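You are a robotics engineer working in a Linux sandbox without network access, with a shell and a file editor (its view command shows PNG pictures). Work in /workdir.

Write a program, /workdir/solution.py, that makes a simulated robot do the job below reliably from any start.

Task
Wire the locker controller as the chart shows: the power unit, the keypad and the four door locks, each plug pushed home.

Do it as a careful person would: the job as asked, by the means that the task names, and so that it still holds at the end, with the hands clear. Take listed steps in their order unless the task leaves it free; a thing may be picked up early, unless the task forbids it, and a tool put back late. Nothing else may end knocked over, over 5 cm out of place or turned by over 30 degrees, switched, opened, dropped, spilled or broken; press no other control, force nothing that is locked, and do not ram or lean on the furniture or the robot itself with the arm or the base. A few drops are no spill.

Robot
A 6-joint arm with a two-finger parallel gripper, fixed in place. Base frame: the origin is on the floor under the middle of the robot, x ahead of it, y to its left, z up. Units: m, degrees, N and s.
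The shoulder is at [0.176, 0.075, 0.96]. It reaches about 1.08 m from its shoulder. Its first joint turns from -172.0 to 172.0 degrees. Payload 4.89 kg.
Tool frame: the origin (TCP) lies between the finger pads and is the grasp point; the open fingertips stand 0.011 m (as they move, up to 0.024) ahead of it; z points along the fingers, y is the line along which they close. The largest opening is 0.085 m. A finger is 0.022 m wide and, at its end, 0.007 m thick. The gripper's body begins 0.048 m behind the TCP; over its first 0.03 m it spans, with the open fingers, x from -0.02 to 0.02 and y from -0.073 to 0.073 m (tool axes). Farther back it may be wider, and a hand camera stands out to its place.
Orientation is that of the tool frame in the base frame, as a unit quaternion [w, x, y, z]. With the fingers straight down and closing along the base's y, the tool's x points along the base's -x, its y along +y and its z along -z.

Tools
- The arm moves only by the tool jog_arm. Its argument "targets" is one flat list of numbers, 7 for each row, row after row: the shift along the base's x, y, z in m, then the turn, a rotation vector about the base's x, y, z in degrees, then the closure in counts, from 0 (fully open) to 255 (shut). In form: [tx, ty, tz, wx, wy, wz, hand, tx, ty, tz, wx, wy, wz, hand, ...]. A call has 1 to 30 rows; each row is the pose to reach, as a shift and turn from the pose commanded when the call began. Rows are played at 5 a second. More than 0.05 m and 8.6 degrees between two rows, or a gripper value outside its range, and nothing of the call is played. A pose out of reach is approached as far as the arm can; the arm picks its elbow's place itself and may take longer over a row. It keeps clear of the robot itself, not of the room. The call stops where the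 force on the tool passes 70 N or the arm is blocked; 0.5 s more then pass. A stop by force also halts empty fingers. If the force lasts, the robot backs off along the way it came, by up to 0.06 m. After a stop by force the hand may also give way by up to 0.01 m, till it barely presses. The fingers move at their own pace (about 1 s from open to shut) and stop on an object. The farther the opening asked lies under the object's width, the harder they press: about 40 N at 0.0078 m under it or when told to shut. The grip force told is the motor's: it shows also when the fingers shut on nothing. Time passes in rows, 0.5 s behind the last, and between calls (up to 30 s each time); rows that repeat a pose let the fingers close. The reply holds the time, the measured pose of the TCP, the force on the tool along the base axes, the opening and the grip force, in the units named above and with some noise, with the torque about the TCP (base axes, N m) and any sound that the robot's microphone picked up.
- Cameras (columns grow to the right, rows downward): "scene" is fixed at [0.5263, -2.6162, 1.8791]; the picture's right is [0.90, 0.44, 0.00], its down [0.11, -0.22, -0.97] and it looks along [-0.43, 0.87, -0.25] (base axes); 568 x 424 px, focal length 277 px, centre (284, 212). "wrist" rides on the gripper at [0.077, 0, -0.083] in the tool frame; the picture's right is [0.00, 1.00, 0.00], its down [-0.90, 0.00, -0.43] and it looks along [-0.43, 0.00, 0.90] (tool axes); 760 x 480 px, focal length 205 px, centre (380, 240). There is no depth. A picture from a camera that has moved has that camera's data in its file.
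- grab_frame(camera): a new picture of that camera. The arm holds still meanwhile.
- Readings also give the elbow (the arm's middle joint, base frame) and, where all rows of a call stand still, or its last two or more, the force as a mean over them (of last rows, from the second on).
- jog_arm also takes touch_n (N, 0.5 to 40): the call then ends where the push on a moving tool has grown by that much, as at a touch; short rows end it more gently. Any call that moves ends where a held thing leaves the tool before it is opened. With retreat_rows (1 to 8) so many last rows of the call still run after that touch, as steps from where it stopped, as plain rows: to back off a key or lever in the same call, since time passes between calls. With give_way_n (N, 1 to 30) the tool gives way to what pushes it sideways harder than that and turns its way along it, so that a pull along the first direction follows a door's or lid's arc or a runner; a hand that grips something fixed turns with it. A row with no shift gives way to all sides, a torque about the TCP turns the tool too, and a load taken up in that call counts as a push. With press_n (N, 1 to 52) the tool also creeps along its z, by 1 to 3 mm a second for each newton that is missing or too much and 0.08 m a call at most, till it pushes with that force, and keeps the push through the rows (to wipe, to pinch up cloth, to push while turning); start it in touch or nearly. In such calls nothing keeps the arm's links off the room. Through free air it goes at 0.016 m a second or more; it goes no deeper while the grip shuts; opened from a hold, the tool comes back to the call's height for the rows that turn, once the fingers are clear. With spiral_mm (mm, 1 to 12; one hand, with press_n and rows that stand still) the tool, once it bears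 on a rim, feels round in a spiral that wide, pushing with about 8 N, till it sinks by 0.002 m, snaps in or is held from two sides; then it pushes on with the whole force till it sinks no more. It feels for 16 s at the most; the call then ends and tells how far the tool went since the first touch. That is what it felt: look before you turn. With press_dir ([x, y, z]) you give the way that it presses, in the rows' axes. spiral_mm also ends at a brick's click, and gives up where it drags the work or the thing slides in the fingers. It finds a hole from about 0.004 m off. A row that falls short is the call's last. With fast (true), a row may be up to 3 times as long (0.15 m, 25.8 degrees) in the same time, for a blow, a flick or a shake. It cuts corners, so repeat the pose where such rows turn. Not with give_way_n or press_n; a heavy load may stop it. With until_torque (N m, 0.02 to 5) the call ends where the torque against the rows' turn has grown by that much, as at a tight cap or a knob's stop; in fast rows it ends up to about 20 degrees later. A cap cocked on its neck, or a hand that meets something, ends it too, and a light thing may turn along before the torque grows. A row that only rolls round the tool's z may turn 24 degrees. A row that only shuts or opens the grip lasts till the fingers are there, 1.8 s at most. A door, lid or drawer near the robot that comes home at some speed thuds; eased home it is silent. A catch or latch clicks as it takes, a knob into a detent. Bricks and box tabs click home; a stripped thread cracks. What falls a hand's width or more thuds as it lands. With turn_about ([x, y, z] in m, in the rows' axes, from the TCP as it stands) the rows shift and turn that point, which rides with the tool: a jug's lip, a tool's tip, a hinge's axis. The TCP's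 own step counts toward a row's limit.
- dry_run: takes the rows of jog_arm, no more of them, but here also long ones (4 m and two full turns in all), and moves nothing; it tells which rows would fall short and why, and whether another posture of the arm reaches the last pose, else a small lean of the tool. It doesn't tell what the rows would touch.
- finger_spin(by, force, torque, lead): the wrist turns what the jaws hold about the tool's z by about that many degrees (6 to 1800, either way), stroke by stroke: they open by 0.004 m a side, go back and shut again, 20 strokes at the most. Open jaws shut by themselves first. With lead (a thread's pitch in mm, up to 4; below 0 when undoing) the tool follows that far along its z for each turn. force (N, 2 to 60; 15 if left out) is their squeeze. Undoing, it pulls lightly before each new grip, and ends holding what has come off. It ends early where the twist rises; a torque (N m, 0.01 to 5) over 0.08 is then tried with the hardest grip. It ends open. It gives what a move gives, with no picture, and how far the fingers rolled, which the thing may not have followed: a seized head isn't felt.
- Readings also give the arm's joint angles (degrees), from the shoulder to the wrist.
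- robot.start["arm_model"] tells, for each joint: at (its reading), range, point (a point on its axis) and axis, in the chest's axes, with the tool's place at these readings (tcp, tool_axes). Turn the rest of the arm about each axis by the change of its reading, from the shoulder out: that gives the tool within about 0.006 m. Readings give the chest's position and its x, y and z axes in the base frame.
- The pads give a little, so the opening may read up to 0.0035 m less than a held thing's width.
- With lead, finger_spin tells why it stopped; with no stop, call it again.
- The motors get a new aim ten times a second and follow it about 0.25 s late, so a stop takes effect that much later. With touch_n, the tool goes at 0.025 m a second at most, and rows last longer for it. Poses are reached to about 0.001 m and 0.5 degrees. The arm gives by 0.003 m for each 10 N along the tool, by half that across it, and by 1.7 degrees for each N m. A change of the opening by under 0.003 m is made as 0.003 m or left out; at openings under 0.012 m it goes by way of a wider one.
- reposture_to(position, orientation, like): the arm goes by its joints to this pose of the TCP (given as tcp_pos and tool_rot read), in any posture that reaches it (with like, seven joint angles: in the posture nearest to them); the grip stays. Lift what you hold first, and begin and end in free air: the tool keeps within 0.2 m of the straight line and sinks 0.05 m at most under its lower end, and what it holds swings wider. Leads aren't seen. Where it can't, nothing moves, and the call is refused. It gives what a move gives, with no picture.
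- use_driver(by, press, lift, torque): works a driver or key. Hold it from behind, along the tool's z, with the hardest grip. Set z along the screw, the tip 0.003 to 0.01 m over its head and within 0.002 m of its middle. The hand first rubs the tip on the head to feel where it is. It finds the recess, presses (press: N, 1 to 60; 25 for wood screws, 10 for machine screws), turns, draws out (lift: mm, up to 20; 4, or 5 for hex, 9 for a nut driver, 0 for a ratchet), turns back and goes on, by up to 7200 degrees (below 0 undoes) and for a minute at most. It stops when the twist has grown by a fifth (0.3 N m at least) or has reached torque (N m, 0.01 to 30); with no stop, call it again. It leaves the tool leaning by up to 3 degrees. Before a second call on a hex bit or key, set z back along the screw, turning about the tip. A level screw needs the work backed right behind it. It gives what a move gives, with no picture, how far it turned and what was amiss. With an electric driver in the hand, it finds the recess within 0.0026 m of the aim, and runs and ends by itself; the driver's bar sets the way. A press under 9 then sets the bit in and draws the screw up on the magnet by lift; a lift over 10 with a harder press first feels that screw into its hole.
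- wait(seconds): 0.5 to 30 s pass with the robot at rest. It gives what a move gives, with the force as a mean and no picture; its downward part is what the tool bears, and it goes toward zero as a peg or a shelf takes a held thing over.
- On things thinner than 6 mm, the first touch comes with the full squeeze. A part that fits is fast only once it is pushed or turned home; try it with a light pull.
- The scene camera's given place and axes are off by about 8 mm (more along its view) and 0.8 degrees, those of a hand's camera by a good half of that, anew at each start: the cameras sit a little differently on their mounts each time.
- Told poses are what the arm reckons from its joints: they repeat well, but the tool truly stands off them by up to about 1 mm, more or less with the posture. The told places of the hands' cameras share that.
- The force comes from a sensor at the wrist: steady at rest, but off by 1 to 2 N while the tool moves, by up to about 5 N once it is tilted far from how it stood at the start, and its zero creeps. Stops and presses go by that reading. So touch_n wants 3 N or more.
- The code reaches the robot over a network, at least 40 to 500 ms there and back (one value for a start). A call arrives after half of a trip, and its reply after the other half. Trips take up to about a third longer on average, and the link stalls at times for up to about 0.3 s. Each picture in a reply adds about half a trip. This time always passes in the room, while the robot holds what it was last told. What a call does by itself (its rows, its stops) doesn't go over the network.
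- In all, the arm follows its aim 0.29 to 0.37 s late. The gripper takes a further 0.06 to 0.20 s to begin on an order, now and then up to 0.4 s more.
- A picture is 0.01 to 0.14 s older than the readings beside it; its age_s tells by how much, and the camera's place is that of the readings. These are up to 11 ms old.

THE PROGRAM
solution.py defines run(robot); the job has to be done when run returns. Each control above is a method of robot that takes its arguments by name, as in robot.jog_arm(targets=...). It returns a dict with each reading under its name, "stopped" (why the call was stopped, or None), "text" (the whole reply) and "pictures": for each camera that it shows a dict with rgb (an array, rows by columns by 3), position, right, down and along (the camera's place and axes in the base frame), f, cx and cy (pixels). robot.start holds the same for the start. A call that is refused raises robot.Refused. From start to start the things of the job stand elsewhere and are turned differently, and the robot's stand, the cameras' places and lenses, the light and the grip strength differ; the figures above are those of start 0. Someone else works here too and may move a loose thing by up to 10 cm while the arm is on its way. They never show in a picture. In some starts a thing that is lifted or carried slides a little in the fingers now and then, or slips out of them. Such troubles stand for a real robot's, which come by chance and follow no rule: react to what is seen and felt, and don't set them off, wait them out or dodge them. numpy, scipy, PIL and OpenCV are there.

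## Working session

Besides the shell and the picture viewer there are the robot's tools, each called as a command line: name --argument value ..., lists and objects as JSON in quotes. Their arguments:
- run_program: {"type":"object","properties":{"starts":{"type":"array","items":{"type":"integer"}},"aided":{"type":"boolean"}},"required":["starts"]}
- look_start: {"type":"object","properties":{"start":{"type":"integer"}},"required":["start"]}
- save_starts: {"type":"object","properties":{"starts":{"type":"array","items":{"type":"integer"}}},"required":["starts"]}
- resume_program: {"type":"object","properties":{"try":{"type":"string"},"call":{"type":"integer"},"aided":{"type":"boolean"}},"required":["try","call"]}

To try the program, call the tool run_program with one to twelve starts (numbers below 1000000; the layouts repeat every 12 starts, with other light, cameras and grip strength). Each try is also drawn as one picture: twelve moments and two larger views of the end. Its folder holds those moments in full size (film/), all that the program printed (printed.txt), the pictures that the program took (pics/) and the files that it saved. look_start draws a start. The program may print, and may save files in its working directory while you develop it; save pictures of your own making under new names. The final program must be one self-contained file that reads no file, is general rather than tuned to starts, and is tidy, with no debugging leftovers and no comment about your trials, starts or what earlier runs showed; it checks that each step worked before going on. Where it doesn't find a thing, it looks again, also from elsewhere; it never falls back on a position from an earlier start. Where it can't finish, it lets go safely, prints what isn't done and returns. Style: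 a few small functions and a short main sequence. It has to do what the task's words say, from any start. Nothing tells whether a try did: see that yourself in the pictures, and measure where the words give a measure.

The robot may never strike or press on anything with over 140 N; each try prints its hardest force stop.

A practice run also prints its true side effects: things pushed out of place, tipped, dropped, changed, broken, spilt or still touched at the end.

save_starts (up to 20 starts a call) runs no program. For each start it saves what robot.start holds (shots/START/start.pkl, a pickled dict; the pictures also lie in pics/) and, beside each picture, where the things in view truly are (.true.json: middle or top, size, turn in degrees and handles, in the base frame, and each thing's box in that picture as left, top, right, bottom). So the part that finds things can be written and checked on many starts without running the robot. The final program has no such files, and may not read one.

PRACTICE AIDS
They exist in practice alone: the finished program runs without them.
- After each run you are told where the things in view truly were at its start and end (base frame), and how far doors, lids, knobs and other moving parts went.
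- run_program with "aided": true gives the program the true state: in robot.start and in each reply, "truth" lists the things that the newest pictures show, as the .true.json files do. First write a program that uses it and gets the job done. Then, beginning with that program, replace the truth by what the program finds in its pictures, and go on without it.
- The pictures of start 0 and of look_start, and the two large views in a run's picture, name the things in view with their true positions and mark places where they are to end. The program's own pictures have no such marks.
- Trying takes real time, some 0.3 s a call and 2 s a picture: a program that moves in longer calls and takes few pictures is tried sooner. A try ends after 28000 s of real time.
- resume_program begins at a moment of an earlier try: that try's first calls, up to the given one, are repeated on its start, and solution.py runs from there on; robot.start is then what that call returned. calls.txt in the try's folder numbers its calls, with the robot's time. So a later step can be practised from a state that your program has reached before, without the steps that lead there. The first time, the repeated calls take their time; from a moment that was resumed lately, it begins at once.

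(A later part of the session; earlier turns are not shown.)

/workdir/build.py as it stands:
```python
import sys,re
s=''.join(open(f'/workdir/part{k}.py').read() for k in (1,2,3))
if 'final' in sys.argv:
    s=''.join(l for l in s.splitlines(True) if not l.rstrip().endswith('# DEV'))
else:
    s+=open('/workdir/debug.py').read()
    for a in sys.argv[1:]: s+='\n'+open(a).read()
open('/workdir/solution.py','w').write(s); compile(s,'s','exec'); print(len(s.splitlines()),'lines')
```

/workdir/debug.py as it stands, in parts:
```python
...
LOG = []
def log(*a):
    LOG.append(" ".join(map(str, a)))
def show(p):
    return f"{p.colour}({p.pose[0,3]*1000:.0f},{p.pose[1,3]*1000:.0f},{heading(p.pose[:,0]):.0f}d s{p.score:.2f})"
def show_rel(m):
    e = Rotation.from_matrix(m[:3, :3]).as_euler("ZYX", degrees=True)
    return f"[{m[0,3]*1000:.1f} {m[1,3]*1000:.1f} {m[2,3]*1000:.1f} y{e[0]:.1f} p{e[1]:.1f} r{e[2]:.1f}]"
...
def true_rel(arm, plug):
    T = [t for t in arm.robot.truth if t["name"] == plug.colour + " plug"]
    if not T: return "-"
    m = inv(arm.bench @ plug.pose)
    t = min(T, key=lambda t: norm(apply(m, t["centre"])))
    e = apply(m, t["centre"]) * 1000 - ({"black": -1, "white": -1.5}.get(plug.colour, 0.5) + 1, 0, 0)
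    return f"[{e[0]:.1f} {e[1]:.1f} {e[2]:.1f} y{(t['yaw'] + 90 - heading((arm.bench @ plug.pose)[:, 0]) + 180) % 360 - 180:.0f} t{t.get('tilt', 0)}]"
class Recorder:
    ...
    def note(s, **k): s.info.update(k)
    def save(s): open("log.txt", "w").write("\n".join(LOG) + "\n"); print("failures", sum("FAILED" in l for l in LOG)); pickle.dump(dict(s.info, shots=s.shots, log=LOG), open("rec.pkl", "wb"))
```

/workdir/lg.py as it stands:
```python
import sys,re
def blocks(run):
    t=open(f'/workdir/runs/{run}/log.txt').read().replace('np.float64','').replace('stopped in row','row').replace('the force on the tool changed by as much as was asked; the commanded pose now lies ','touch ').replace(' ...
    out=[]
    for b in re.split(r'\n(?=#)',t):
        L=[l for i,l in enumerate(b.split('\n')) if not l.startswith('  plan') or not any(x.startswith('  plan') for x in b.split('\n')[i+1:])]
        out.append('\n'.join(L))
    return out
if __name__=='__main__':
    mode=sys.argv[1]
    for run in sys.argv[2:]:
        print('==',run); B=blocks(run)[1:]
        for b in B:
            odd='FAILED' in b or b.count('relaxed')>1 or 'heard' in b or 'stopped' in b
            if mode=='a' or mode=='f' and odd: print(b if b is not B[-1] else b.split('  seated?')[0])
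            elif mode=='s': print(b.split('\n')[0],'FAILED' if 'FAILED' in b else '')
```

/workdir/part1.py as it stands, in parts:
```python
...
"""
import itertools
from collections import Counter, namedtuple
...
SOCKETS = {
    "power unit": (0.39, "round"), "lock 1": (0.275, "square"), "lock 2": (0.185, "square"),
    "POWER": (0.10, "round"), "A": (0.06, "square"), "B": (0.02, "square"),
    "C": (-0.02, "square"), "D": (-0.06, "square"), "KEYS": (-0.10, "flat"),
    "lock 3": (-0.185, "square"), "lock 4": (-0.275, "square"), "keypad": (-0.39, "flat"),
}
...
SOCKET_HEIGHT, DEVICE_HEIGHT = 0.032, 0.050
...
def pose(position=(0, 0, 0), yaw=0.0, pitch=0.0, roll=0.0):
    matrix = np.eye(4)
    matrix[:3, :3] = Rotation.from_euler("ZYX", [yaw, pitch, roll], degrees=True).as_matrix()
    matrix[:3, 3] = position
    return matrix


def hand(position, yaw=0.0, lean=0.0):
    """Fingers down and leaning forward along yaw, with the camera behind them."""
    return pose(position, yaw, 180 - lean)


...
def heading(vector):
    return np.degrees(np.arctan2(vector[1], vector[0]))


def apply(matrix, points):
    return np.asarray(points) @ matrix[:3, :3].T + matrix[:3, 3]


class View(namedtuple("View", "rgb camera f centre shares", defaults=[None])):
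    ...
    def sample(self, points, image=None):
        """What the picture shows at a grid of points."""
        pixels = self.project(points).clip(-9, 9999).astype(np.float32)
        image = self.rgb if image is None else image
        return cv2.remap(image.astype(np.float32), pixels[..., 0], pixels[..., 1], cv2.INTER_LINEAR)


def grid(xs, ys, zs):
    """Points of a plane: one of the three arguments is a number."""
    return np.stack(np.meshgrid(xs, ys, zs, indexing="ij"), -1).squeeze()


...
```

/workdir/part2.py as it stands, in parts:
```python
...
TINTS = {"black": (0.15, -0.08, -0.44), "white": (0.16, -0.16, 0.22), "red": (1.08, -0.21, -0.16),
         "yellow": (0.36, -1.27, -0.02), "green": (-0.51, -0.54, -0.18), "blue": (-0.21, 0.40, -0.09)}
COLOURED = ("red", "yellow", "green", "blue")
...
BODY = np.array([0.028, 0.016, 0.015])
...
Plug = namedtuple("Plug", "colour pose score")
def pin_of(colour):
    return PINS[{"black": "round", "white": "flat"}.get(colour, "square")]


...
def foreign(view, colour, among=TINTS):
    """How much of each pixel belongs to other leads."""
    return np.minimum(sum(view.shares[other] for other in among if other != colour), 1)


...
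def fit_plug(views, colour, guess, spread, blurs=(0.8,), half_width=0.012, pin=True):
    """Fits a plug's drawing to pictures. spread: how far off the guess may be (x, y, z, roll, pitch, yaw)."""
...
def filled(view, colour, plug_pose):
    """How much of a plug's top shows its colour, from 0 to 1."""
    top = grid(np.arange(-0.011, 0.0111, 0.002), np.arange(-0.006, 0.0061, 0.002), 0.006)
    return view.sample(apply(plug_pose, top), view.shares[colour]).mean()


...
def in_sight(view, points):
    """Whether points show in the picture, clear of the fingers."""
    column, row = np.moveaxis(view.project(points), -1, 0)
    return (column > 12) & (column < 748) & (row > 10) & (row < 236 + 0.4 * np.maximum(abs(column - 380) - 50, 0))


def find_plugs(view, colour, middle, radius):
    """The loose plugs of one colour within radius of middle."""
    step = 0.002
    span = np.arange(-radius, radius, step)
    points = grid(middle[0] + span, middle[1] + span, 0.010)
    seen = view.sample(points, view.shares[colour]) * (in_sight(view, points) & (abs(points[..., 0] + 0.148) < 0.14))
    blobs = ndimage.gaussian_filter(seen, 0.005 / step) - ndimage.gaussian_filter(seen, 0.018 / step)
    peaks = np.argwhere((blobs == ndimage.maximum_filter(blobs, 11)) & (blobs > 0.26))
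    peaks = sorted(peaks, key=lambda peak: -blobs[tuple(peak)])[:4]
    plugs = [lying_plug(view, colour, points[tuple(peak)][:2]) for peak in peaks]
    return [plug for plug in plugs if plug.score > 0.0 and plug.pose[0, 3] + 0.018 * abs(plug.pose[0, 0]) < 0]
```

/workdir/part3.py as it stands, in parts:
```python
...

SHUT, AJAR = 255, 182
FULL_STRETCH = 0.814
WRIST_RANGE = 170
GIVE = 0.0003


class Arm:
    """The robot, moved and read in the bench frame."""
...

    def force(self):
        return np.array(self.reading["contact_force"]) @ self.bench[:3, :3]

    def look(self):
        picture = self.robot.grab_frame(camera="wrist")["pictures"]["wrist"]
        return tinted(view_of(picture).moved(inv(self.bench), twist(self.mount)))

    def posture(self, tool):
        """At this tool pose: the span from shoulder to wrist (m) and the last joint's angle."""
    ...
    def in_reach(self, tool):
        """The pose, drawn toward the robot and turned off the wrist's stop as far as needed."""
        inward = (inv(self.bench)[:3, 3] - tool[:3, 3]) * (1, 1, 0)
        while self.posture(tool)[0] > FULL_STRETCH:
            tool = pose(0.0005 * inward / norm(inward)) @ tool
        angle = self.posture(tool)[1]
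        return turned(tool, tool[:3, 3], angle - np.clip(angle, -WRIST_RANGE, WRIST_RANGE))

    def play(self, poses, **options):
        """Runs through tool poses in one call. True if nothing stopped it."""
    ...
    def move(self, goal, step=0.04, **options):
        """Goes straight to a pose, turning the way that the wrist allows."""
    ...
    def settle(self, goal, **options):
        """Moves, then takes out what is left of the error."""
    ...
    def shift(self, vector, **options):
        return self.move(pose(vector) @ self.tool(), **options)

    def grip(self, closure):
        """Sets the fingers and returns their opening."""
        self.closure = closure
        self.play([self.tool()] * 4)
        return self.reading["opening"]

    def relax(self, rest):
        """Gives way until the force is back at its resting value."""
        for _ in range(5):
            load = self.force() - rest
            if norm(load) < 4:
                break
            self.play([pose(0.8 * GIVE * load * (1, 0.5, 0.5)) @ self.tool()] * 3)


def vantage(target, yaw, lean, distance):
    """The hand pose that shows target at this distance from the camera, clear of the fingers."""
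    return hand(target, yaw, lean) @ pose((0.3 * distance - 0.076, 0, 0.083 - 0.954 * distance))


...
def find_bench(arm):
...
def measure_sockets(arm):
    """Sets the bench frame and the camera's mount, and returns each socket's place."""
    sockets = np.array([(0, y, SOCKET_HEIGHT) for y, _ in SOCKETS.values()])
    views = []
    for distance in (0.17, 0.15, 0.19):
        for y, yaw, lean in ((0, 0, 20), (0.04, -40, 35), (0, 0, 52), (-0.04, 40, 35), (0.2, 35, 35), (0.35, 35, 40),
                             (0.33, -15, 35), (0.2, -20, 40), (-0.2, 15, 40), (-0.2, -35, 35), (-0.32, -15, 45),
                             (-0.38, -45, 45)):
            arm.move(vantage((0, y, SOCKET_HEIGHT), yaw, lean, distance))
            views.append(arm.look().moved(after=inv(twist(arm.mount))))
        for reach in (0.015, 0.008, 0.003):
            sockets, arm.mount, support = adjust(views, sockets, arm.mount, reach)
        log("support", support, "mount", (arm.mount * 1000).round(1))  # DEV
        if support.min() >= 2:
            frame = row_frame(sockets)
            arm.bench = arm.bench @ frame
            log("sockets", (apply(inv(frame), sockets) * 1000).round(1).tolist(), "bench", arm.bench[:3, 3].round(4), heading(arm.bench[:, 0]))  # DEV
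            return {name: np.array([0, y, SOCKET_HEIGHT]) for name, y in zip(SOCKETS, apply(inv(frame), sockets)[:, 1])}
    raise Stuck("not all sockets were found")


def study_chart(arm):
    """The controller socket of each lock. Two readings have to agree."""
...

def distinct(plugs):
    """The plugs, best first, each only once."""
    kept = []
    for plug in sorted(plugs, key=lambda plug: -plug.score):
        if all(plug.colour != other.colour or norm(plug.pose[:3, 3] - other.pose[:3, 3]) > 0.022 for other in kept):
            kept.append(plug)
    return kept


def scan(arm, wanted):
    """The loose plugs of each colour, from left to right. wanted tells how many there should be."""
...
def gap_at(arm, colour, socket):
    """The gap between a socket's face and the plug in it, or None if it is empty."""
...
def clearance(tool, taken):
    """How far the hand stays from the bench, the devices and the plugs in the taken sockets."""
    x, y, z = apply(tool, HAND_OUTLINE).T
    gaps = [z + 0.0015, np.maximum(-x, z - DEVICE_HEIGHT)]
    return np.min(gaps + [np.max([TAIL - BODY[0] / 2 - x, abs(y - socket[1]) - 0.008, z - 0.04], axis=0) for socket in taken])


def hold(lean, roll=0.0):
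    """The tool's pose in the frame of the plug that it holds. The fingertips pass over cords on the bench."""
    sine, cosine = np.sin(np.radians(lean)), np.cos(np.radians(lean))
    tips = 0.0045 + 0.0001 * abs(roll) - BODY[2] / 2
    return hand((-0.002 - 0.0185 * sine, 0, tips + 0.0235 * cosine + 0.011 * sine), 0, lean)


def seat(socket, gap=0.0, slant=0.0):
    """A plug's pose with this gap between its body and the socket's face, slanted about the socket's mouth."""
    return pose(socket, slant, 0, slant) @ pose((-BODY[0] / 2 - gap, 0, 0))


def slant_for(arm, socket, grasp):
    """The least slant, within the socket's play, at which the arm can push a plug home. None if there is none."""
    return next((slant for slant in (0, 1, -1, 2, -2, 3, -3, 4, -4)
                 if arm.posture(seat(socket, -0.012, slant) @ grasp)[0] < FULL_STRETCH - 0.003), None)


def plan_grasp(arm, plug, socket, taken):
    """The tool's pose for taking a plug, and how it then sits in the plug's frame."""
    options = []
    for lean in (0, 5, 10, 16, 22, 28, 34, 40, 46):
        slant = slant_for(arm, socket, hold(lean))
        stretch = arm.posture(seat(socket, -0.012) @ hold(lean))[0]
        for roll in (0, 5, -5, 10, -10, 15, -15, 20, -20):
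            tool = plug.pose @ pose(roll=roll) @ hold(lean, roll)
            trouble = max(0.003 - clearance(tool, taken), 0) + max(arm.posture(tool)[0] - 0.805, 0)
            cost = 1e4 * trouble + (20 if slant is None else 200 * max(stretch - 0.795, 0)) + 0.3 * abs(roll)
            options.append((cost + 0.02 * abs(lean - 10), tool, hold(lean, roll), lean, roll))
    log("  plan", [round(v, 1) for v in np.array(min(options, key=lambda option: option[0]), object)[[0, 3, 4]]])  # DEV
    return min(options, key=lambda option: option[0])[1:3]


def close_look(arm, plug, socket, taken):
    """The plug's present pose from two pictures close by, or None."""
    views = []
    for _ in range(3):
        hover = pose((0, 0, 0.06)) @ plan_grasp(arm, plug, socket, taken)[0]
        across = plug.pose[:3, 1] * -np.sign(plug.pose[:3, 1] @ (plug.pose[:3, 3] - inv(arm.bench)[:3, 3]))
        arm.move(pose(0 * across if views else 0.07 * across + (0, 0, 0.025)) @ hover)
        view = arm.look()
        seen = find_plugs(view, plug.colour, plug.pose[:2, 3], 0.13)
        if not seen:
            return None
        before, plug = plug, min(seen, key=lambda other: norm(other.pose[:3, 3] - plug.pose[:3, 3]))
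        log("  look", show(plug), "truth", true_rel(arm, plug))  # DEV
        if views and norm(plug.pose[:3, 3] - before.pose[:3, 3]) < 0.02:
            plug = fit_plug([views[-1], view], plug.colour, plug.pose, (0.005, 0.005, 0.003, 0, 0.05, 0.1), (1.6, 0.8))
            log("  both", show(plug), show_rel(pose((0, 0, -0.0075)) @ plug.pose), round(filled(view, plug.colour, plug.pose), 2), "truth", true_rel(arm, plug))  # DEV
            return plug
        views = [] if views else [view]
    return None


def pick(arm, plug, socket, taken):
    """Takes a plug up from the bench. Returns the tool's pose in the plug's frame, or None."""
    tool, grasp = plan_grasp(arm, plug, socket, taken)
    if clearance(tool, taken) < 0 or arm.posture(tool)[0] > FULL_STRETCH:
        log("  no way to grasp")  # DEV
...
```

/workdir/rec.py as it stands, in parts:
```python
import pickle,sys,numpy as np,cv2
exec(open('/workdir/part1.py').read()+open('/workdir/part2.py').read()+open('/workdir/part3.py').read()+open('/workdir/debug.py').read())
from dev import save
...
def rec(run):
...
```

```bash
cd /workdir && sed -i 's/plug.score > 0.0 and/plug.score > 0.26 and/' part2.py && for r in 0 1 10 4 7 9; do python3 lg.py a 011_start$r | awk '/^#/{h=$0; sub(/\(.*/,"",h)} /both/{b=$0; sub(/.*\) \[/,"[",b); sub(/ r.*truth/," T",b)} /standoff/{s=$0; sub(/.*truth/,"",s); sub(/\] .*/,"]",s)} /push/{ if ($0 ~ /snap/) print h, "|", s, "|", $2,$3,$4,$8,$9,$10,$11,$12}' ; done | sort -k2,3 | cut -c1-130
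```

```text
# A blue |  [-0.4 0.7 1.0 y0 t87] | [-0.1 -0.4 0.2 [-2. 0.4 0.3] snap 
# A blue |  [1.0 -0.3 0.9 y0 t88] | [-0.1 -0.2 0.2 [-0.9 0.2 -1.1] snap 
# A green |  [-0.1 -0.3 0.6 y0 t90] | [0.0 -0.3 -0.6 [-1.7 0.4 -0.4] snap 
# A green |  [-0.6 -0.6 0.5 y0 t89] | [0.0 -0.7 -0.0 [-2. 0.3 -1.1] snap 
# A green |  [-0.8 0.0 -1.3 y-0 t89] | [0.2 -0.0 1.0 [-2.9 -0.8 0.6] snap 
# A green |  [0.7 0.3 0.5 y-0 t88] | [-1.6 0.3 0.2 [-0.6 0.1 0.4] snap 
# B red |  [-0.4 0.3 -0.2 y-0 t89] | [0.3 0.2 0.3 [-3.7 0.5 1.4] snap 
# B red |  [0.3 -0.3 0.2 y0 t89] | [0.5 0.3 -0.1 [-2.5 -0.6 -0.2] snap 
# B red |  [6.8 -0.4 0.2 y-0 t90] | [-6.0 -0.2 0.0 [ 4.2 -0.6 -0.9] snap
# B yellow |  [-0.2 0.2 -0.5 y-0 t91] | [0.0 -0.2 0.6 [-2.3 0.5 2.3] snap 
# B yellow |  [-0.7 -0.4 0.3 y-0 t90] | [0.4 -0.3 -0.2 [-2.6 -3. -1.6] snap 
# B yellow |  [0.7 1.0 0.7 y0 t90] | [-0.4 -0.5 -0.4 [ 8.6 -0.7 -3. ]
# C blue |  [-0.3 0.0 0.3 y1 t89] | [-0.8 -0.5 0.3 [4.9 1.3 0.3] snap 
# C blue |  [-0.3 0.0 0.5 y-0 t87] | [-0.6 -0.5 -0.1 [-3.3 0. 1. ] snap
# C blue |  [-0.5 0.1 -0.1 y-0 t90] | [0.4 0.1 -0.5 [-4.1 1.4 -0.3] snap 
# C blue |  [-0.6 -0.7 0.7 y0 t88] | [0.3 -0.2 0.2 [-1.3 -3.6 -1.4] snap 
# C green |  [0.4 -0.2 1.6 y0 t89] | [0.4 -0.2 -0.0 [-4. -0.8 0.6] snap 
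# D red |  [-0.3 -0.2 -0.0 y-0 t90] | [0.3 -0.6 0.6 [-4.1 2.1 2.8] snap 
# D red |  [-0.6 -0.6 -0.1 y0 t89] | [-0.4 -0.2 0.8 [-2.1 -0.1 2.7] snap 
# D red |  [1.3 1.0 0.9 y0 t91] | [-0.3 -0.1 -0.8 [ 9. -3.7 -2.2] snap
# D yellow |  [-0.1 -0.6 0.9 y-0 t89] | [0.3 -0.2 -0.1 [-1.2 -0.6 -0.7] snap 
# D yellow |  [-0.4 0.4 0.8 y-0 t90] | [1.2 -0.0 -0.2 [-1.1 0.6 -0.1] snap 
# D yellow |  [-0.7 0.4 -0.4 y-0 t90] | [0.2 0.2 0.7 [-2. 0.7 1.8] snap 
# KEYS white |  [-2.2 0.1 -0.1 y0 t90] | [1.8 -0.2 -0.7 [-1.6 -0.1 -0.7] snap 
# KEYS white |  [0.0 -0.2 0.2 y-0 t90] | [-0.2 -0.4 0.4 [-1.4 -0.3 -0.4] snap 
# KEYS white |  [0.2 0.3 -0.4 y0 t90] | [-0.9 0.2 -0.1 [-0.8 -0. -1.1] snap 
# KEYS white |  [0.4 -0.1 -1.1 y0 t90] | [-0.4 -0.1 1.0 [-1.6 -1.1 0.6] snap 
# KEYS white |  [0.4 0.0 -0.6 y-0 t90] | [0.9 0.3 0.3 [-2.6 -1.1 -0.1] snap 
# KEYS white |  [1.0 1.2 -1.3 y0 t90] | [0.4 0.1 1.0 [-0.7 -2.8 2.9] snap 
# POWER black |  [-0.5 -0.3 0.7 y-0 t91] | [0.2 -0.1 -1.2 [-1.7 0.7 0.3] snap 
# POWER black |  [-0.6 -0.3 1.6 y0 t90] | [0.5 0.0 -1.4 [-1.8 -1.1 -1.7] snap 
# POWER black |  [-0.7 -0.2 1.7 y-1 t90] | [0.2 -0.2 -0.8 [-2.9 -0.5 0. ] snap
# POWER black |  [-1.1 -0.3 1.2 y-0 t91] | [1.0 -0.1 -1.1 [-0.8 -1.5 -2.4] snap 
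# POWER black |  [-1.3 0.3 -0.2 y-0 t91] | [0.4 0.4 -0.8 [-1.3 -0.4 -0.6] snap 
# POWER black |  [0.3 1.0 1.8 y0 t91] | [0.4 0.2 -1.7 [-1.1 0.3 -2.8] snap 
# keypad white |  [-0.2 -0.4 -0.2 y-0 t89] | [0.7 -0.8 0.4 [-1.3 0. 0. ] snap
# keypad white |  [-0.3 -0.7 0.2 y0 t90] | [0.1 -1.4 0.2 [-0.7 -1.8 -0.4] snap 
# keypad white |  [-0.3 0.0 -0.5 y-0 t90] | [0.2 -0.6 0.1 [-2.6 -0.1 0.2] snap 
# keypad white |  [-1.1 0.3 -1.0 y0 t90] | [0.6 -0.6 0.8 [-1.2 -1.2 1.4] snap 
# keypad white |  [1.2 -0.4 -0.2 y0 t90] | [-0.3 -0.3 0.9 [-0.8 -0.4 1.6] snap 
# keypad white |  [1.8 1.2 0.3 y0 t90] | [0.2 -1.6 0.0 [-2.4 -1.1 1.4] snap 
# lock 1 red |  [0.4 0.5 1.0 y0 t88] | [0.1 0.2 -0.1 [-0.8 0.1 0.8] snap 
# lock 1 red |  [0.5 -0.1 -0.9 y0 t90] | [-0.1 -0.1 0.6 [-1.7 0.3 2.5] snap 
# lock 1 red |  [0.9 0.0 -0.7 y0 t89] | [-1.2 0.2 -0.1 [ 0.1 -0.6 -0.3] snap
# lock 1 yellow |  [-0.5 -0.2 0.2 y1 t90] | [0.1 -0.4 -0.4 [-1.8 0.3 0.3] snap 
# lock 1 yellow |  [-0.7 0.5 -0.9 y0 t90] | [0.3 -0.4 1.1 [-1. 1.3 3.6] snap 
# lock 1 yellow |  [0.9 -0.4 -0.1 y0 t89] | [-0.8 -0.4 0.7 [-1.8 0.7 3.6] snap 
# lock 2 red |  [-0.1 -0.3 0.3 y1 t90] | [-0.4 -0.4 -0.5 [-1.4 -3.4 0.4] snap 
# lock 2 red |  [-0.2 -0.2 -1.6 y-0 t95] | [-0.4 0.2 0.3 [-3.1 0. 0.4] snap 
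# lock 2 yellow |  [0.1 -0.3 -0.1 y0 t88] | [0.6 -0.2 0.5 [-1.4 -1.3 3.3] snap 
# lock 2 yellow |  [0.3 -0.5 -0.1 y0 t90] | [0.0 -0.5 0.7 [-0.9 1.3 1.5] snap 
# lock 2 yellow |  [0.3 0.4 -0.3 y0 t89] | [-0.8 0.0 -0.3 [-4.5 2.5 0.7] snap 
# lock 3 blue |  [0.1 -0.0 1.0 y0 t89] | [1.0 0.2 -0.8 [-1.3 -0.4 -1. ] snap
# lock 3 blue |  [0.5 1.2 2.3 y0 t89] | [0.8 -0.1 -0.9 [-1.1 -4. -0.1] snap 
# lock 3 green |  [-0.3 -0.3 1.2 y-0 t89] | [0.8 -0.2 -0.6 [-1.8 -3.3 0.1] snap 
# lock 3 green |  [-0.3 0.0 1.4 y0 t90] | [0.6 -0.4 -1.3 [-3. -0.6 -2.8] snap 
# lock 3 green |  [-1.2 0.2 1.0 y-1 t91] | [1.7 -0.0 -0.5 [-3.5 1.8 1.9] snap 
# lock 4 blue |  [-0.1 0.1 1.0 y-0 t91] | [0.6 -0.4 -0.2 [-1.4 -1.1 -0.7] snap 
# lock 4 blue |  [-1.1 -0.1 0.7 y-0 t89] | [1.1 -0.3 -0.8 [-1.1 0.4 -0.9] snap 
# lock 4 blue |  [-1.5 0.0 0.1 y-0 t90] | [1.4 0.1 -0.8 [-1.3 1.3 -1. ] snap
# lock 4 blue |  [1.4 -0.7 1.2 y-0 t93] | [-0.7 -0.5 -0.5 [-2.3 -0.4 -1.4] snap 
# lock 4 green |  [-0.0 -0.4 0.4 y0 t90] | [0.2 -0.1 -0.5 [ 4.8 -2.5 -0.8] snap
# lock 4 green |  [0.3 1.4 1.8 y0 t89] | [1.1 -0.3 -1.0 [-3. 2.3 -0.1] snap 
# power unit black |  [-0.1 -0.1 2.1 y0 t88] | [0.5 -0.0 -1.1 [-3.5 -0. -0.3] snap 
# power unit black |  [-0.1 -0.3 0.1 y0 t88] | [0.1 -0.1 0.2 [-1.8 -0.6 0.3] snap 
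# power unit black |  [-0.1 -0.4 0.4 y0 t89] | [-1.0 0.0 -0.5 [-0.9 -0.1 -1.3] snap 
# power unit black |  [-0.8 -0.3 -0.3 y-0 t89] | [0.1 -0.2 0.3 [-4.5 -1.1 0.2] snap 
# power unit black |  [-1.3 0.3 0.6 y1 t89] | [0.0 -0.2 -1.8 [-4.6 0.6 -2.3] snap 
# power unit black |  [0.4 -0.9 0.1 y0 t88] | [-1.1 -0.4 -1.4 [-4.5 1.1 -0.1] snap 
```

```bash
cd /workdir && for r in 0 1 10 4 7 9; do python3 lg.py a 011_start$r | grep -B8 -A4 'truth \[6.8'; done | cut -c1-150; for r in 0 1 10 4 7 9; do python3 lg.py a 011_start$r | grep both; done | sed 's/.*both \([a-z]*\)(.*) \[[^ ]* [^ ]* \([^ ]*\) y[^ ]* p\([^ ]*\) r.*truth \[[^ ]* [^ ]* \([^ ]*\) .* t\([0-9]*\).*/\1 z\2 p\3 Tz\4 t\5/' | sort | awk '{a[$1]=a[$1]" | "$2" "$3" "$4" "$5} END{for(k in a) print k,a[k]}'; cat shots/0/pics/*wrist*.true.json 2>/dev/null | head -c 1500
```

```text
  seated? [0.3 -0.3 0.0 y-0.1] 0.78 1.0 truth [0.4 -0.8 -0.0 y-0 t90]
# B red(-132,123,-78d s0.86) call 170 of 7
  look red(-132,123,-79d s0.77) truth [0.9 -0.2 -0.5 y-0 t90]
  look red(-132,123,-79d s0.77) truth [0.9 -0.3 -0.5 y-0 t90]
  both red(-132,123,-79d s0.77) [-131.8 122.9 -0.4 y-78.7 p-0.2 r0.0] 1.0 truth [0.7 -0.3 -0.2 y-0 t90]
  plan [0.0, 10, 0]
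  width 0.016 [0.4 0.1 0.5]
  lifted 0.016
  standoff 0 0.016 truth [6.8 -0.4 0.2 y-0 t90] [  0.573 -45.699]
  push [-6.0 -0.2 0.0 y-0.1 p0.7 r-0.1] [ 4.2 -0.6 -0.9]  snap
  relaxed [-6.1 -0.2 -0.3 y-0.2 p0.2 r0.0] [-1.7 -1.3 -0.1]
  seated? [0.5 -0.5 0.0 y-0.0] 0.73 1.0 truth [0.3 -0.6 -0.0 y-0 t91]
# lock 2 yellow(-140,315,96d s0.91) call 200 of 6
both  | red(-183,340,104d s0.78) [-182.8 340.0
red  | z-0.0 p0.4 Tz-0.2 t90 | z-0.1 p-1.2 Tz-1.0 t90 | z-0.3 p-0.5 Tz-0.8 t90 | z-0.3 p-1.2 Tz-0.1 t90 | z-0.4 p-0.2 Tz-0.2 t90 | z-0.4 p-0.7 Tz0.1 t90 | z-0.4 p-0.8 Tz-0.4 t90 | z-0.5 p0.6 Tz0.3 t90 | z0.0 p-0.3 Tz-0.9 t90 | z0.0 p-0.9 Tz-0.6 t90 | z0.1 p-2.8 Tz-0.4 t90 | z0.3 p-2.2 Tz-0.6 t90 | z1.2 p-2.1 Tz-1.5 t90
yellow  | z-0.1 p-0.4 Tz-0.9 t90 | z-0.2 p-0.6 Tz-0.6 t90 | z-0.4 p-0.5 Tz0.1 t90 | z-0.6 p-0.6 Tz0.1 t90 | z-0.7 p-0.9 Tz-0.4 t90 | z-0.8 p-1.6 Tz0.5 t90 | z-1.0 p0.4 Tz0.8 t90 | z0.1 p-1.1 Tz0.7 t91 | z0.5 p-0.2 Tz-1.0 t90 | z0.5 p-0.9 Tz-0.8 t90 | z0.9 p-0.8 Tz-1.1 t90 | z1.3 p5.5 Tz0.0 t84
white  | z-0.0 p0.1 Tz-0.8 t90 | z-0.1 p3.4 Tz0.2 t86 | z-0.2 p-0.2 Tz-0.4 t90 | z-0.2 p0.2 Tz0.0 t90 | z-0.6 p0.6 Tz0.4 t90 | z0.2 p-0.3 Tz-0.4 t90 | z0.2 p-0.5 Tz-1.2 t90 | z0.2 p0.3 Tz-0.5 t90 | z0.3 p-0.3 Tz0.5 t90 | z0.4 p-0.7 Tz-0.6 t90 | z0.5 p-0.7 Tz-1.3 t90 | z0.6 p-0.3 Tz-1.7 t90 | z0.6 p-0.5 Tz-0.8 t90 | z0.7 p0.1 Tz-1.2 t90 | z1.4 p-0.7 Tz-1.6 t90
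black  | z-0.6 p-0.2 Tz-0.4 t90 | z-0.6 p-1.6 Tz0.4 t90 | z-0.7 p-1.5 Tz0.2 t90 | z-0.8 p0.7 Tz-0.2 t90 | z-1.2 p1.0 Tz0.7 t90 | z-1.4 p0.4 Tz1.1 t90 | z-1.5 p0.6 Tz1.3 t90 | z-1.5 p0.7 Tz0.7 t90 | z-2.2 p0.5 Tz2.0 t90 | z0.1 p-0.6 Tz-0.8 t90 | z0.2 p-0.8 Tz-0.4 t90 | z0.3 p-1.4 Tz-0.5 t90
green  | z-0.4 p-1.0 Tz0.3 t89 | z-0.5 p-0.5 Tz0.3 t90 | z-0.5 p0.2 Tz0.2 t90 | z-0.8 p-0.7 Tz0.5 t90 | z-0.9 p-0.3 Tz0.4 t90 | z-1.1 p-1.3 Tz0.5 t90 | z-1.2 p1.0 Tz0.2 t90 | z-1.9 p-0.2 Tz1.7 t90 | z-2.0 p-0.8 Tz1.2 t90 | z0.4 p-2.1 Tz-1.5 t90 | z1.4 p4.5 Tz-0.1 t83
blue  | z-0.1 p-2.6 Tz-0.2 t90 | z-0.1 p2.1 Tz0.2 t87 | z-0.3 p-2.0 Tz-0.0 t90 | z-0.4 p0.6 Tz-0.6 t90 | z-0.5 p-1.9 Tz0.2 t90 | z-0.5 p-3.2 Tz-0.4 t90 | z-0.6 p-0.7 Tz1.3 t89 | z-0.6 p-1.9 Tz0.0 t90 | z-0.8 p0.6 Tz0.6 t90 | z-0.9 p-0.2 Tz0.4 t90 | z-1.3 p-0.3 Tz1.0 t90 | z-1.5 p-0.6 Tz1.3 t90 | z-1.7 p-0.5 Tz0.9 t90
{"time_s": 0.0, "things": [{"name": "black lead", "centre": [0.532, 0.328, 0.743], "corners": [[0.642, 0.206, 0.747], [0.642, 0.206, 0.747], [0.42, 0.448, 0.747], [0.42, 0.448, 0.747]], "top_z": 0.747, "box": [569, 203, 734, 291]}, {"name": "black plug", "centre": [0.406, 0.464, 0.747], "size": [0.016, 0.015, 0.048], "yaw": 43.0, "tilt": 90, "foot_top_z": [0.74, 0.755], "box": [731, 187, 760, 205]}, {"name": "black plug", "centre": [0.657, 0.19, 0.747], "size": [0.016, 0.015, 0.048], "yaw": -137.0, "tilt": 90, "foot_top_z": [0.74, 0.755], "box": [550, 290, 570, 302]}, {"name": "white lead", "centre": [0.9, -0.049, 0.743], "corners": [[0.765, 0.043, 0.747], [1.034, -0.144, 0.747], [1.034, -0.144, 0.747], [0.765, 0.043, 0.747]], "top_z": 0.747, "box": [423, 347, 466, 379]}, {"name": "red lead", "centre": [0.49, 0.295, 0.743], "corners": [[0.607, 0.181, 0.747], [0.607, 0.181, 0.747], [0.384, 0.421, 0.747], [0.384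, 0.421, 0.747]], "top_z": 0.747, "box": [564, 184, 734, 280]}, {"name": "red plug", "centre": [0.368, 0.438, 0.747], "size": [0.016, 0.015, 0.051], "yaw": 43.0, "tilt": 90, "foot_top_z": [0.74, 0.755], "box": [731, 165, 760, 186]}, {"name": "red plug", "centre": [0.624, 0.164, 0.747], "size": [0.016, 0.015, 0.051], "yaw": -137.0, "tilt": 90, "foot_top_z": [0.74, 0.755], "box": [543, 278, 565, 293]}, {"name": "yellow lead", "centre": [0.639, 0.191, 0.743], "corners": [[0.503, 0.282, 0.747], [0.774, 0.098, 0.747], [0.774, 0.098, 0.747], [0.503, 0.282, 0.747]], "top_z": 0.
```

```bash
cd /workdir && cp part3.py part3_v1.py && python3 - <<'EOF'
s=open('part3.py').read()
head=s[:s.index('def plan_grasp')]
head=head.replace("SHUT, AJAR = 255, 182","SHUT, AJAR, OPEN = 255, 182, 130").replace("GIVE = 0.0003\n","CARRY_HEIGHT = 0.06\n")
a=head.index('    def relax'); b=head.index('def vantage')
head=head[:a].rstrip()+'\n\n\n'+head[b:]
head=head.replace('''    return hand((-0.002 - 0.0185 * sine, 0, tips + 0.0235 * cosine + 0.011 * sine), 0, lean)''',
'''    return pose(roll=roll) @ hand((-0.002 - 0.0185 * sine, 0, tips + 0.0235 * cosine + 0.011 * sine), 0, lean)''')
head=head.replace('''    def force(self):
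        return np.array(self.reading["contact_force"]) @ self.bench[:3, :3]
''','''    def force(self):  # DEV
        return np.array(self.reading["contact_force"]) @ self.bench[:3, :3]  # DEV

    def holds(self):
        return self.closure == SHUT and self.reading["opening"] > 0.013
''')
tail='''def plan_grasp(arm, plug, socket, taken):
    """The tool's pose in the plug's frame that best suits both taking the plug and pushing it home."""
    options = []
    for lean, roll in itertools.product((0, 5, 10, 16, 22, 28, 34, 40, 46), (0, 5, -5, 10, -10)):
        grasp = hold(lean, roll)
        tool, stretch = plug.pose @ grasp, arm.posture(seat(socket, -0.012) @ grasp)[0]
        trouble = max(0.003 - clearance(tool, taken), 0) + max(arm.posture(tool)[0] - 0.805, 0)
        strain = 20 if slant_for(arm, socket, grasp) is None else 200 * max(stretch - 0.795, 0)
        options.append((1e4 * trouble + strain + 0.3 * abs(roll) + 0.02 * abs(lean - 10), grasp))
    log("  plan", round(min(options, key=lambda option: option[0])[0], 1), show_rel(min(options, key=lambda option: option[0])[1] @ hand((0, 0, 0))))  # DEV
    return min(options, key=lambda option: option[0])[1]


def close_look(arm, plug, socket, taken):
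    """The plug as it lies now, seen from the side and from above, and the picture from above. None if it is gone."""
    for _ in range(3):
        hover = pose((0, 0, 0.06)) @ plug.pose @ plan_grasp(arm, plug, socket, taken)
        across = plug.pose[:3, 1] * -np.sign(plug.pose[:3, 1] @ (plug.pose[:3, 3] - inv(arm.bench)[:3, 3]))
        views = []
        for offset in (0.07 * across + (0, 0, 0.025), (0, 0, 0)):
            arm.move(pose(offset) @ hover)
            views.append(arm.look())
        seen = [find_plugs(view, plug.colour, plug.pose[:2, 3], 0.13) for view in views]
        log("  look", *[[show(p) for p in ps] for ps in seen])  # DEV
        if not any(seen):
            return None
        before, plug = plug, min(seen[1] or seen[0], key=lambda other: distance(other, plug))
        if distance(before, plug) < 0.02 and before.pose[:3, 0] @ plug.pose[:3, 0] > 0.8:
            if any(distance(other, plug) < 0.006 for other in seen[0]):
                plug = resting(fit_plug(views, plug.colour, plug.pose, (0.005, 0.005, 0.003, 0, 0.05, 0.1), (1.6, 0.8)))
            log("  both", show(plug), show_rel(pose((0, 0, -0.0075)) @ plug.pose), round(filled(views[1], plug.colour, plug.pose), 2), "truth", true_rel(arm, plug))  # DEV
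            return plug, views[1]
    return None


def let_go(arm, closure=AJAR):
    arm.grip(closure)
    arm.move(pose((0, 0, max(0.1 - arm.tool()[2, 3], 0.03))) @ arm.tool(), step=0.02)


def take(arm, tool):
    """Comes down from above, gently, and shuts the fingers. Returns the width of what they hold."""
    arm.closure, tool = AJAR, arm.in_reach(tool)
    arm.move(pose((0, 0, 0.05)) @ tool)
    if arm.move(pose((0, 0, 0.002)) @ tool, step=0.004, touch_n=8) and arm.settle(tool):
        arm.grip(SHUT)
        log("  width", arm.reading["opening"], arm.force().round(1))  # DEV
        return arm.reading["opening"]
    return 0.0


def push_in(arm, colour, grasp, socket, slant):
    """One try at pushing the held plug home, harder only once its pin has entered. True if it snaps in."""
    pin, ahead = pin_of(colour)[0], seat(socket, 0, slant)[:3, 0]
    arm.sounds = ""
    for force in (22, 40, 40):
        steps = np.arange(0.0015, (seat(socket, -0.022) @ grasp - arm.tool())[0, 3], 0.0015)[:30]
        arm.play([pose(step * ahead) @ arm.tool() for step in steps], touch_n=force)
        gap = -(arm.tool() @ inv(grasp))[0, 3] - BODY[0] / 2
        log("  push", show_rel(inv(seat(socket)) @ arm.tool() @ inv(grasp)), arm.force().round(1), arm.sounds)  # DEV
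        if "snap" in arm.sounds:
            return True
        if gap > pin - 0.002 or not arm.holds():
            break
    arm.shift(ahead * (gap - pin - 0.008), step=0.005)
    return False


def insert(arm, colour, grasp, socket):
    """Carries the held plug to its socket and pushes it home, trying round the mouth if it does not enter."""
    slant = slant_for(arm, socket, grasp)
    if slant is None:
        return False
    above = pose((-0.01, 0, CARRY_HEIGHT - SOCKET_HEIGHT)) @ seat(socket, 0.025, slant) @ grasp
    if not arm.move(above, touch_n=12):
        return False
    for y, z in ((0, 0.0004), (0, 0.0025), (0.0013, 0), (-0.0013, 0), (0, -0.002)):
        aim = socket + (0, y, z)
        if not (arm.holds() and arm.settle(seat(aim, pin_of(colour)[0] + 0.009, slant) @ grasp, touch_n=12)):
            return False
        if z == 0.0004: arm.look(); log("  standoff", slant, arm.reading["opening"], "truth", true_rel(arm, Plug(colour, arm.tool() @ inv(grasp), 1)), np.round(arm.posture(arm.tool()), 3))  # DEV
        if push_in(arm, colour, grasp, aim, slant):
            return True
    return False


def put_down(arm, plug, grasp):
    """Lays the held plug on a free spot near where it came from, turned as it was."""
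    wish = np.array([min(plug.pose[0, 3], -0.12), np.clip(plug.pose[1, 3], -0.33, 0.4), 0])
    arm.shift((-0.01, 0, max(CARRY_HEIGHT - (arm.tool() @ inv(grasp))[2, 3], 0)), touch_n=15)
    arm.move(pose((-0.06, wish[1], CARRY_HEIGHT)) @ grasp, touch_n=15)
    points, room = room_on_bench(arm.look(), plug.colour, wish)
    spot = points[np.argmax(np.minimum(room, 0.028) - 0.15 * norm(points - wish, axis=1))]
    log("  put down at", spot[:2].round(3))  # DEV
    tool = pose((*spot[:2], BODY[2] / 2), heading(plug.pose[:, 0])) @ grasp
    arm.move(pose((0, 0, 0.045)) @ tool, touch_n=15)
    arm.move(tool, step=0.004, touch_n=8)


def drag_out(arm, colour, place):
    """Pulls a plug that is hard to get at into the open, by a free stretch of its cord."""
    arm.move(vantage((np.clip(place[0], -0.14, -0.08), place[1], 0), 0, 0, 0.24))
    cord = free_cord(arm.look(), colour, place)
    log("  drag", colour, cord is not None and show_rel(cord), "call", arm.robot.n)  # DEV
    if cord is None:
        return
    away = (cord[:3, 3] - place) * (1, 1, 0)
    pull = 0.07 * away / norm(away) - (0.04, 0, 0)
    pull[0] = max(pull[0], -0.25 - cord[0, 3])
    if 0.002 < take(arm, hand(cord[:3, 3] * (1, 1, 0) + (0, 0, 0.0252), heading(cord[:, 0]))) < 0.007:
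        arm.shift((0, 0, 0.012), touch_n=10)
        arm.shift(pull, step=0.008, touch_n=10)
    let_go(arm)


def connect(arm, plug, socket, taken, tries):
    """Takes a loose plug to its socket, or else to a better place for the next try. True if it went home."""
    arm.closure = AJAR
    arm.move(pose((0, 0, 0.12)) @ plug.pose @ hold(10))
    plug, view = close_look(arm, plug, socket, taken) or (plug, None)
    if view is None and tries % 3 != 2:
        return False
    grasp = plan_grasp(arm, plug, socket, taken)
    blocked = clearance(plug.pose @ grasp, taken) < 0 or arm.posture(plug.pose @ grasp)[0] > FULL_STRETCH
    if blocked or tries % 3 == 2 or (tries % 3 == 0 and covered(view, plug)):
        drag_out(arm, plug.colour, plug.pose[:3, 3])
        return False
    home = False
    if 0.014 < take(arm, plug.pose @ grasp) < 0.0185 and arm.shift((0, 0, CARRY_HEIGHT - plug.pose[2, 3]), touch_n=10):
        log("  lifted", arm.reading["opening"])  # DEV
        home = insert(arm, plug.colour, grasp, socket)
        if not home and arm.holds():
            put_down(arm, plug, grasp)
    let_go(arm, AJAR if home else OPEN)
    return home


def stays_home(arm, colour, socket):
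    """Looks at a socket and pushes its plug again if that stands out. False if the socket is empty."""
    gap = gap_at(arm, colour, socket)
    if gap is not None and gap > 0.0025:
        grasp = plan_grasp(arm, Plug(colour, seat(socket, gap), 1), socket, [socket + (0, 1, 0)])
        if take(arm, seat(socket, gap) @ grasp) > 0.014:
            push_in(arm, colour, grasp, socket, 0)
        let_go(arm)
        gap = gap_at(arm, colour, socket)
    return gap is not None


# ---------------------------------------------------------------- the job

def share_out(chart, loose, sockets):
    """Each lead's two sockets from left to right, in the order of the task. Locks get the leads nearest to them."""
    pairs = [("power unit", "POWER"), ("keypad", "KEYS"), *chart.items()]
    pairs = [sorted(pair, key=lambda name: -sockets[name][1]) for pair in pairs]
    middles = [np.mean([plug.pose[1, 3] for plug in loose[colour]] or 0) for colour in COLOURED]
    distances = np.subtract.outer(middles, [np.mean([sockets[name][1] for name in pair]) for pair in pairs[2:]])
    order = linear_sum_assignment(distances ** 2)[1]
    return {"black": pairs[0], "white": pairs[1], **{colour: pairs[2 + k] for colour, k in zip(COLOURED, order)}}


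def best_first(plugs, partner, sockets, failures):
    """The socket to fill next, so that in all the fewest plugs come to lie under cords and the task's order is kept."""
    def place(name, dragged):
        anchor = sockets[partner[name]][:2] - (0.08, 0)
        way = plugs[name].pose[:2, 3] - anchor
        return anchor + way * (min(0.3 / norm(way), 1) if dragged and partner[name] in plugs else 1)

    @functools.cache
    def harm(name, last, other, dragged):
        start, end = sockets[name][:2], sockets[partner[name]][:2]
        route = [start, start - (0.07, 0)]
        route += [(start + end) / 2 - (0.12, 0), end - (0.07, 0)] if last else [place(partner[name], True)]
        cord = np.vstack([np.linspace(a, b, 20) for a, b in zip(route, route[1:])])
        spot = place(other, dragged)
        risk = np.exp(-(norm(cord - spot, axis=1).min() / 0.035) ** 2) + 3 * np.exp(-(norm(start - spot) / 0.06) ** 2)
        rank = [{"black": 0, "white": 1}.get(plugs[which].colour, 2) for which in (name, other)]
        return (risk * (other != partner[name]) + 0.4 * (last and rank[0] > rank[1])
                + 0.3 * (spot[0] - plugs[name].pose[0, 3]) + 3 * (failures[name] // 4 > failures[other] // 4))

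    @functools.cache
    def plan(left):
        return min(((sum(harm(name, partner[name] not in left, other, partner[other] not in left)
                         for other in left - {name}) + plan(left - {name})[0], name) for name in left), default=(0, None))

    if len(plugs) > 10: left = frozenset(plugs); log("order", round(plan(left)[0], 2), [(plan(left)[1], left := left - {plan(left)[1]})[0] for _ in plugs])  # DEV
    return plan(frozenset(plugs))[1]


def plugs_for(arm, leads, sockets, seated):
    """Looks for the loose plugs and gives each its socket."""
    loose = scan(arm, Counter(colour for name, colour in leads.items() if name not in seated))
    plugs = {}
    for colour, found in loose.items():
        free = [name for name in sockets if leads[name] == colour and name not in seated]
        if len(found) == 1:
            free.sort(key=lambda name: abs(sockets[name][1] - found[0].pose[1, 3]))
        plugs.update(zip(free, found))
    return plugs


def wire(arm, chart, sockets, seated):
    """Fills the sockets one by one, and looks at them all again at the end."""
    links = share_out(chart, scan(arm, dict.fromkeys(TINTS, 2)), sockets)
    leads = {name: colour for colour, names in links.items() for name in names}
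    partner = {name: other for names in links.values() for name, other in (names, names[::-1])}
    failures = Counter()
    while len(seated) < len(sockets) and sum(failures.values()) < 30:
        plugs = plugs_for(arm, leads, sockets, seated)
        name = best_first(plugs, partner, sockets, failures) or min(set(sockets) - seated, key=failures.__getitem__)
        log("#", name, name in plugs and show(plugs[name]), "call", arm.robot.n, "of", len(plugs))  # DEV
        if name not in plugs:
            drag_out(arm, leads[name], sockets[name])
        elif connect(arm, plugs[name], sockets[name], [sockets[other] for other in seated], failures[name]):
            seated.add(name)
        failures[name] += name not in seated
        if name not in seated: log("  FAILED")  # DEV
        for name in list(sockets) if len(seated) == len(sockets) else seated & {name}:
            if not stays_home(arm, leads[name], sockets[name]):
                log("  LOST", name)  # DEV
                seated.remove(name)
                failures[name] += 1


def run(robot):
    robot = Recorder(robot)  # DEV
    arm, seated = Arm(robot), set()
    try:
        arm.bench = find_bench(arm)
        chart = study_chart(arm)
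        arm.move(hand((-0.05, 0, 0.2), 0, 20))
        sockets = measure_sockets(arm)
        robot.note(bench=arm.bench, mount=arm.mount, sockets=sockets)  # DEV
        wire(arm, chart, sockets, seated)
    except (Stuck, robot.Refused) as trouble:
        print("Stopped:", trouble)
    finally:  # DEV
        arm.move(vantage((-0.07, 0, 0), 0, 0, 0.36)); arm.look(); robot.save()  # DEV
    let_go(arm)
    missing = [name for name in SOCKETS if name not in seated]
    print(f"Not done: no plug is home in {', '.join(missing)}." if missing else "All twelve plugs are home.")
'''
head=head.replace("def distinct(plugs)",'''def distance(plug, other):
    return norm(plug.pose[:3, 3] - other.pose[:3, 3])


def distinct(plugs)''').replace("norm(plug.pose[:3, 3] - other.pose[:3, 3]) > 0.022","distance(plug, other) > 0.022")
head=head.replace("lean, distance)","lean, away)").replace("(0.3 * distance - 0.076, 0, 0.083 - 0.954 * distance)","(0.3 * away - 0.076, 0, 0.083 - 0.954 * away)").replace("for distance in (0.17","for away in (0.17").replace("at this distance from the camera","this far away from the camera")
open('part3.py','w').write(head+tail)

s=open('part2.py').read()
s+='''

def resting(plug):
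    """The plug set flat on the bench, or on one edge of its body, unless it clearly lies higher."""
    pitch = -np.degrees(np.arcsin(plug.pose[2, 0]))
    if plug.pose[2, 3] > BODY[2] / 2 + 0.0025:
        return plug
    pitch = 0 if -4 < pitch < 1.5 else pitch
    height = BODY[2] / 2 + BODY[0] / 2 * abs(np.sin(np.radians(pitch)))
    return plug._replace(pose=pose((*plug.pose[:2, 3], height), heading(plug.pose[:, 0]), pitch))


def covered(view, plug):
    """Whether another lead lies over the plug's body or pin."""
    pin = apply(plug.pose, grid(np.arange(0.014, 0.025, 0.002), np.arange(-0.004, 0.0041, 0.002), 0.005))
    over_pin = view.sample(pin, foreign(view, plug.colour, COLOURED)).mean()
    return over_pin > 0.2 or filled(view, plug.colour, plug.pose) < 0.8


def room_on_bench(view, colour, middle):
    """Points on the open bench round middle, and how far each is from other leads."""
    step = 0.002
    points = grid(np.arange(-0.26, -0.06, step), middle[1] + np.arange(-0.2, 0.2, step), 0.003)
    busy = (view.sample(points, foreign(view, colour)) > 0.5) | ~in_sight(view, points)
    return points.reshape(-1, 3), step * ndimage.distance_transform_edt(np.pad(~busy, 1))[1:-1, 1:-1].ravel()


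def free_cord(view, colour, place):
    """A pose along the lead's cord, a little way from place and with room for the fingers, or None."""
    points, room = room_on_bench(view, colour, place)
    on_cord = view.sample(points.reshape(100, -1, 3), view.shares[colour]).ravel() > 0.7
    away = norm(points - place, axis=1)
    merit = np.where(on_cord & (away > 0.045) & (room > 0.008), np.minimum(room, 0.024) - 0.1 * abs(away - 0.07), -1)
    stretch = points[on_cord & (norm(points - points[merit.argmax()], axis=1) < 0.012)]
    if merit.max() == -1 or len(stretch) < 8:
        return None
    along = np.linalg.svd(stretch - stretch.mean(0))[2][0]
    return pose(stretch.mean(0), heading(along * np.sign(along[0])))
'''
open('part2.py','w').write(s)
s=open('part1.py').read().replace("import itertools","import functools\nimport itertools")
open('part1.py','w').write(s)
EOF
python3 build.py; cat > t12.py <<'EOF'
from rec import *
import time
for run in sys.argv[1:]:
    R=rec(run); S=[s for s in R['shots'] if s['where']=='scan'][:3]
    P=distinct([p._replace(score=1) for s in S for p in s['plugs']])
    loose={c:sorted([p for p in P if p.colour==c],key=lambda p:-p.pose[1,3]) for c in TINTS}
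    links=share_out(dict(zip(['lock 1','lock 2','lock 3','lock 4'],'BDAC')),loose,R['sockets'])
    plugs={n:p for c in links for n,p in zip(links[c],loose[c])}
    partner = {name: other for names in links.values() for name, other in (names, names[::-1])}
    t=time.time(); best_first(plugs,partner,R['sockets'],Counter()); print(run,LOG[-1],round(time.time()-t,2)); print('   ',' '.join(n+':'+show(p)[:-7]+')' for n,p in plugs.items()))
EOF
OMP_NUM_THREADS=1 python3 t12.py 011_start0 011_start1 011_start4 011_start7 011_start9 011_start10
```

```text
947 lines
011_start0 order -0.16 ['keypad', 'POWER', 'lock 2', 'power unit', 'B', 'D', 'KEYS', 'lock 1', 'lock 4', 'C', 'A', 'lock 3'] 0.08
    power unit:black(-74,491,88d) POWER:black(-91,118,-92d) KEYS:white(-122,-38,100d) keypad:white(-56,-406,-80d) lock 1:red(-119,498,88d) B:red(-132,125,-92d) lock 2:yellow(-139,316,101d) D:yellow(-68,-51,-79d) A:green(-193,39,79d) lock 3:green(-263,-329,-101d) C:blue(-217,-74,96d) lock 4:blue(-180,-446,-84d)
011_start1 order -0.53 ['KEYS', 'POWER', 'power unit', 'keypad', 'lock 3', 'A', 'lock 1', 'C', 'lock 4', 'B', 'lock 2', 'D'] 0.07
    power unit:black(-101,444,96d) POWER:black(-59,73,-84d) KEYS:white(-32,-3,78d) keypad:white(-107,-370,-102d) lock 1:red(-138,492,86d) B:red(-167,119,-94d) lock 2:yellow(-231,399,89d) D:yellow(-239,25,-91d) A:green(-91,-41,79d) lock 3:green(-164,-407,-101d) C:blue(-134,-123,83d) lock 4:blue(-181,-494,-97d)
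011_start4 order 0.52 ['POWER', 'KEYS', 'A', 'power unit', 'keypad', 'D', 'lock 3', 'lock 4', 'lock 2', 'lock 1', 'C', 'B'] 0.08
    power unit:black(-41,390,92d) POWER:black(-30,16,-88d) KEYS:white(-49,-62,91d) keypad:white(-38,-437,-89d) lock 2:red(-184,341,104d) D:red(-94,-22,-76d) lock 1:yellow(-160,502,80d) B:yellow(-223,133,-100d) A:green(-94,57,95d) lock 3:green(-63,-315,-83d) C:blue(-201,-149,98d) lock 4:blue(-150,-520,-82d)
011_start7 order 1.69 ['keypad', 'power unit', 'C', 'POWER', 'KEYS', 'B', 'A', 'D', 'lock 3', 'lock 4', 'lock 2', 'lock 1'] 0.07
    power unit:black(-63,472,83d) POWER:black(-102,103,-98d) KEYS:white(-32,28,84d) keypad:white(-69,-343,-96d) lock 2:red(-200,401,98d) D:red(-149,30,-82d) lock 1:yellow(-190,524,107d) B:yellow(-65,173,-64d) A:green(-131,-39,88d) lock 3:green(-135,-407,-91d) C:blue(-76,-94,74d) lock 4:blue(-183,-450,-107d)
011_start9 order 1.74 ['POWER', 'C', 'KEYS', 'D', 'power unit', 'lock 3', 'keypad', 'B', 'lock 2', 'lock 4', 'lock 1', 'A'] 0.09
    power unit:black(-94,436,96d) POWER:black(-57,65,-84d) KEYS:white(-75,-10,94d) keypad:white(-47,-383,-86d) lock 2:red(-36,366,75d) D:red(-131,6,-105d) lock 1:yellow(-183,491,97d) B:yellow(-133,120,-83d) C:green(-47,-92,71d) lock 4:green(-166,-446,-109d) A:blue(-189,21,98d) lock 3:blue(-139,-349,-83d)
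011_start10 order -1.45 ['power unit', 'POWER', 'KEYS', 'lock 4', 'keypad', 'lock 1', 'B', 'lock 3', 'A', 'C', 'lock 2', 'D'] 0.08
    power unit:black(-37,460,89d) POWER:black(-44,86,-91d) KEYS:white(-83,-14,85d) keypad:white(-113,-386,-95d) lock 1:red(-126,455,90d) B:red(-127,82,-90d) lock 2:yellow(-250,455,88d) D:yellow(-262,81,-92d) C:green(-174,-127,102d) lock 4:green(-95,-492,-78d) A:blue(-133,-44,80d) lock 3:blue(-195,-413,-100d)
```

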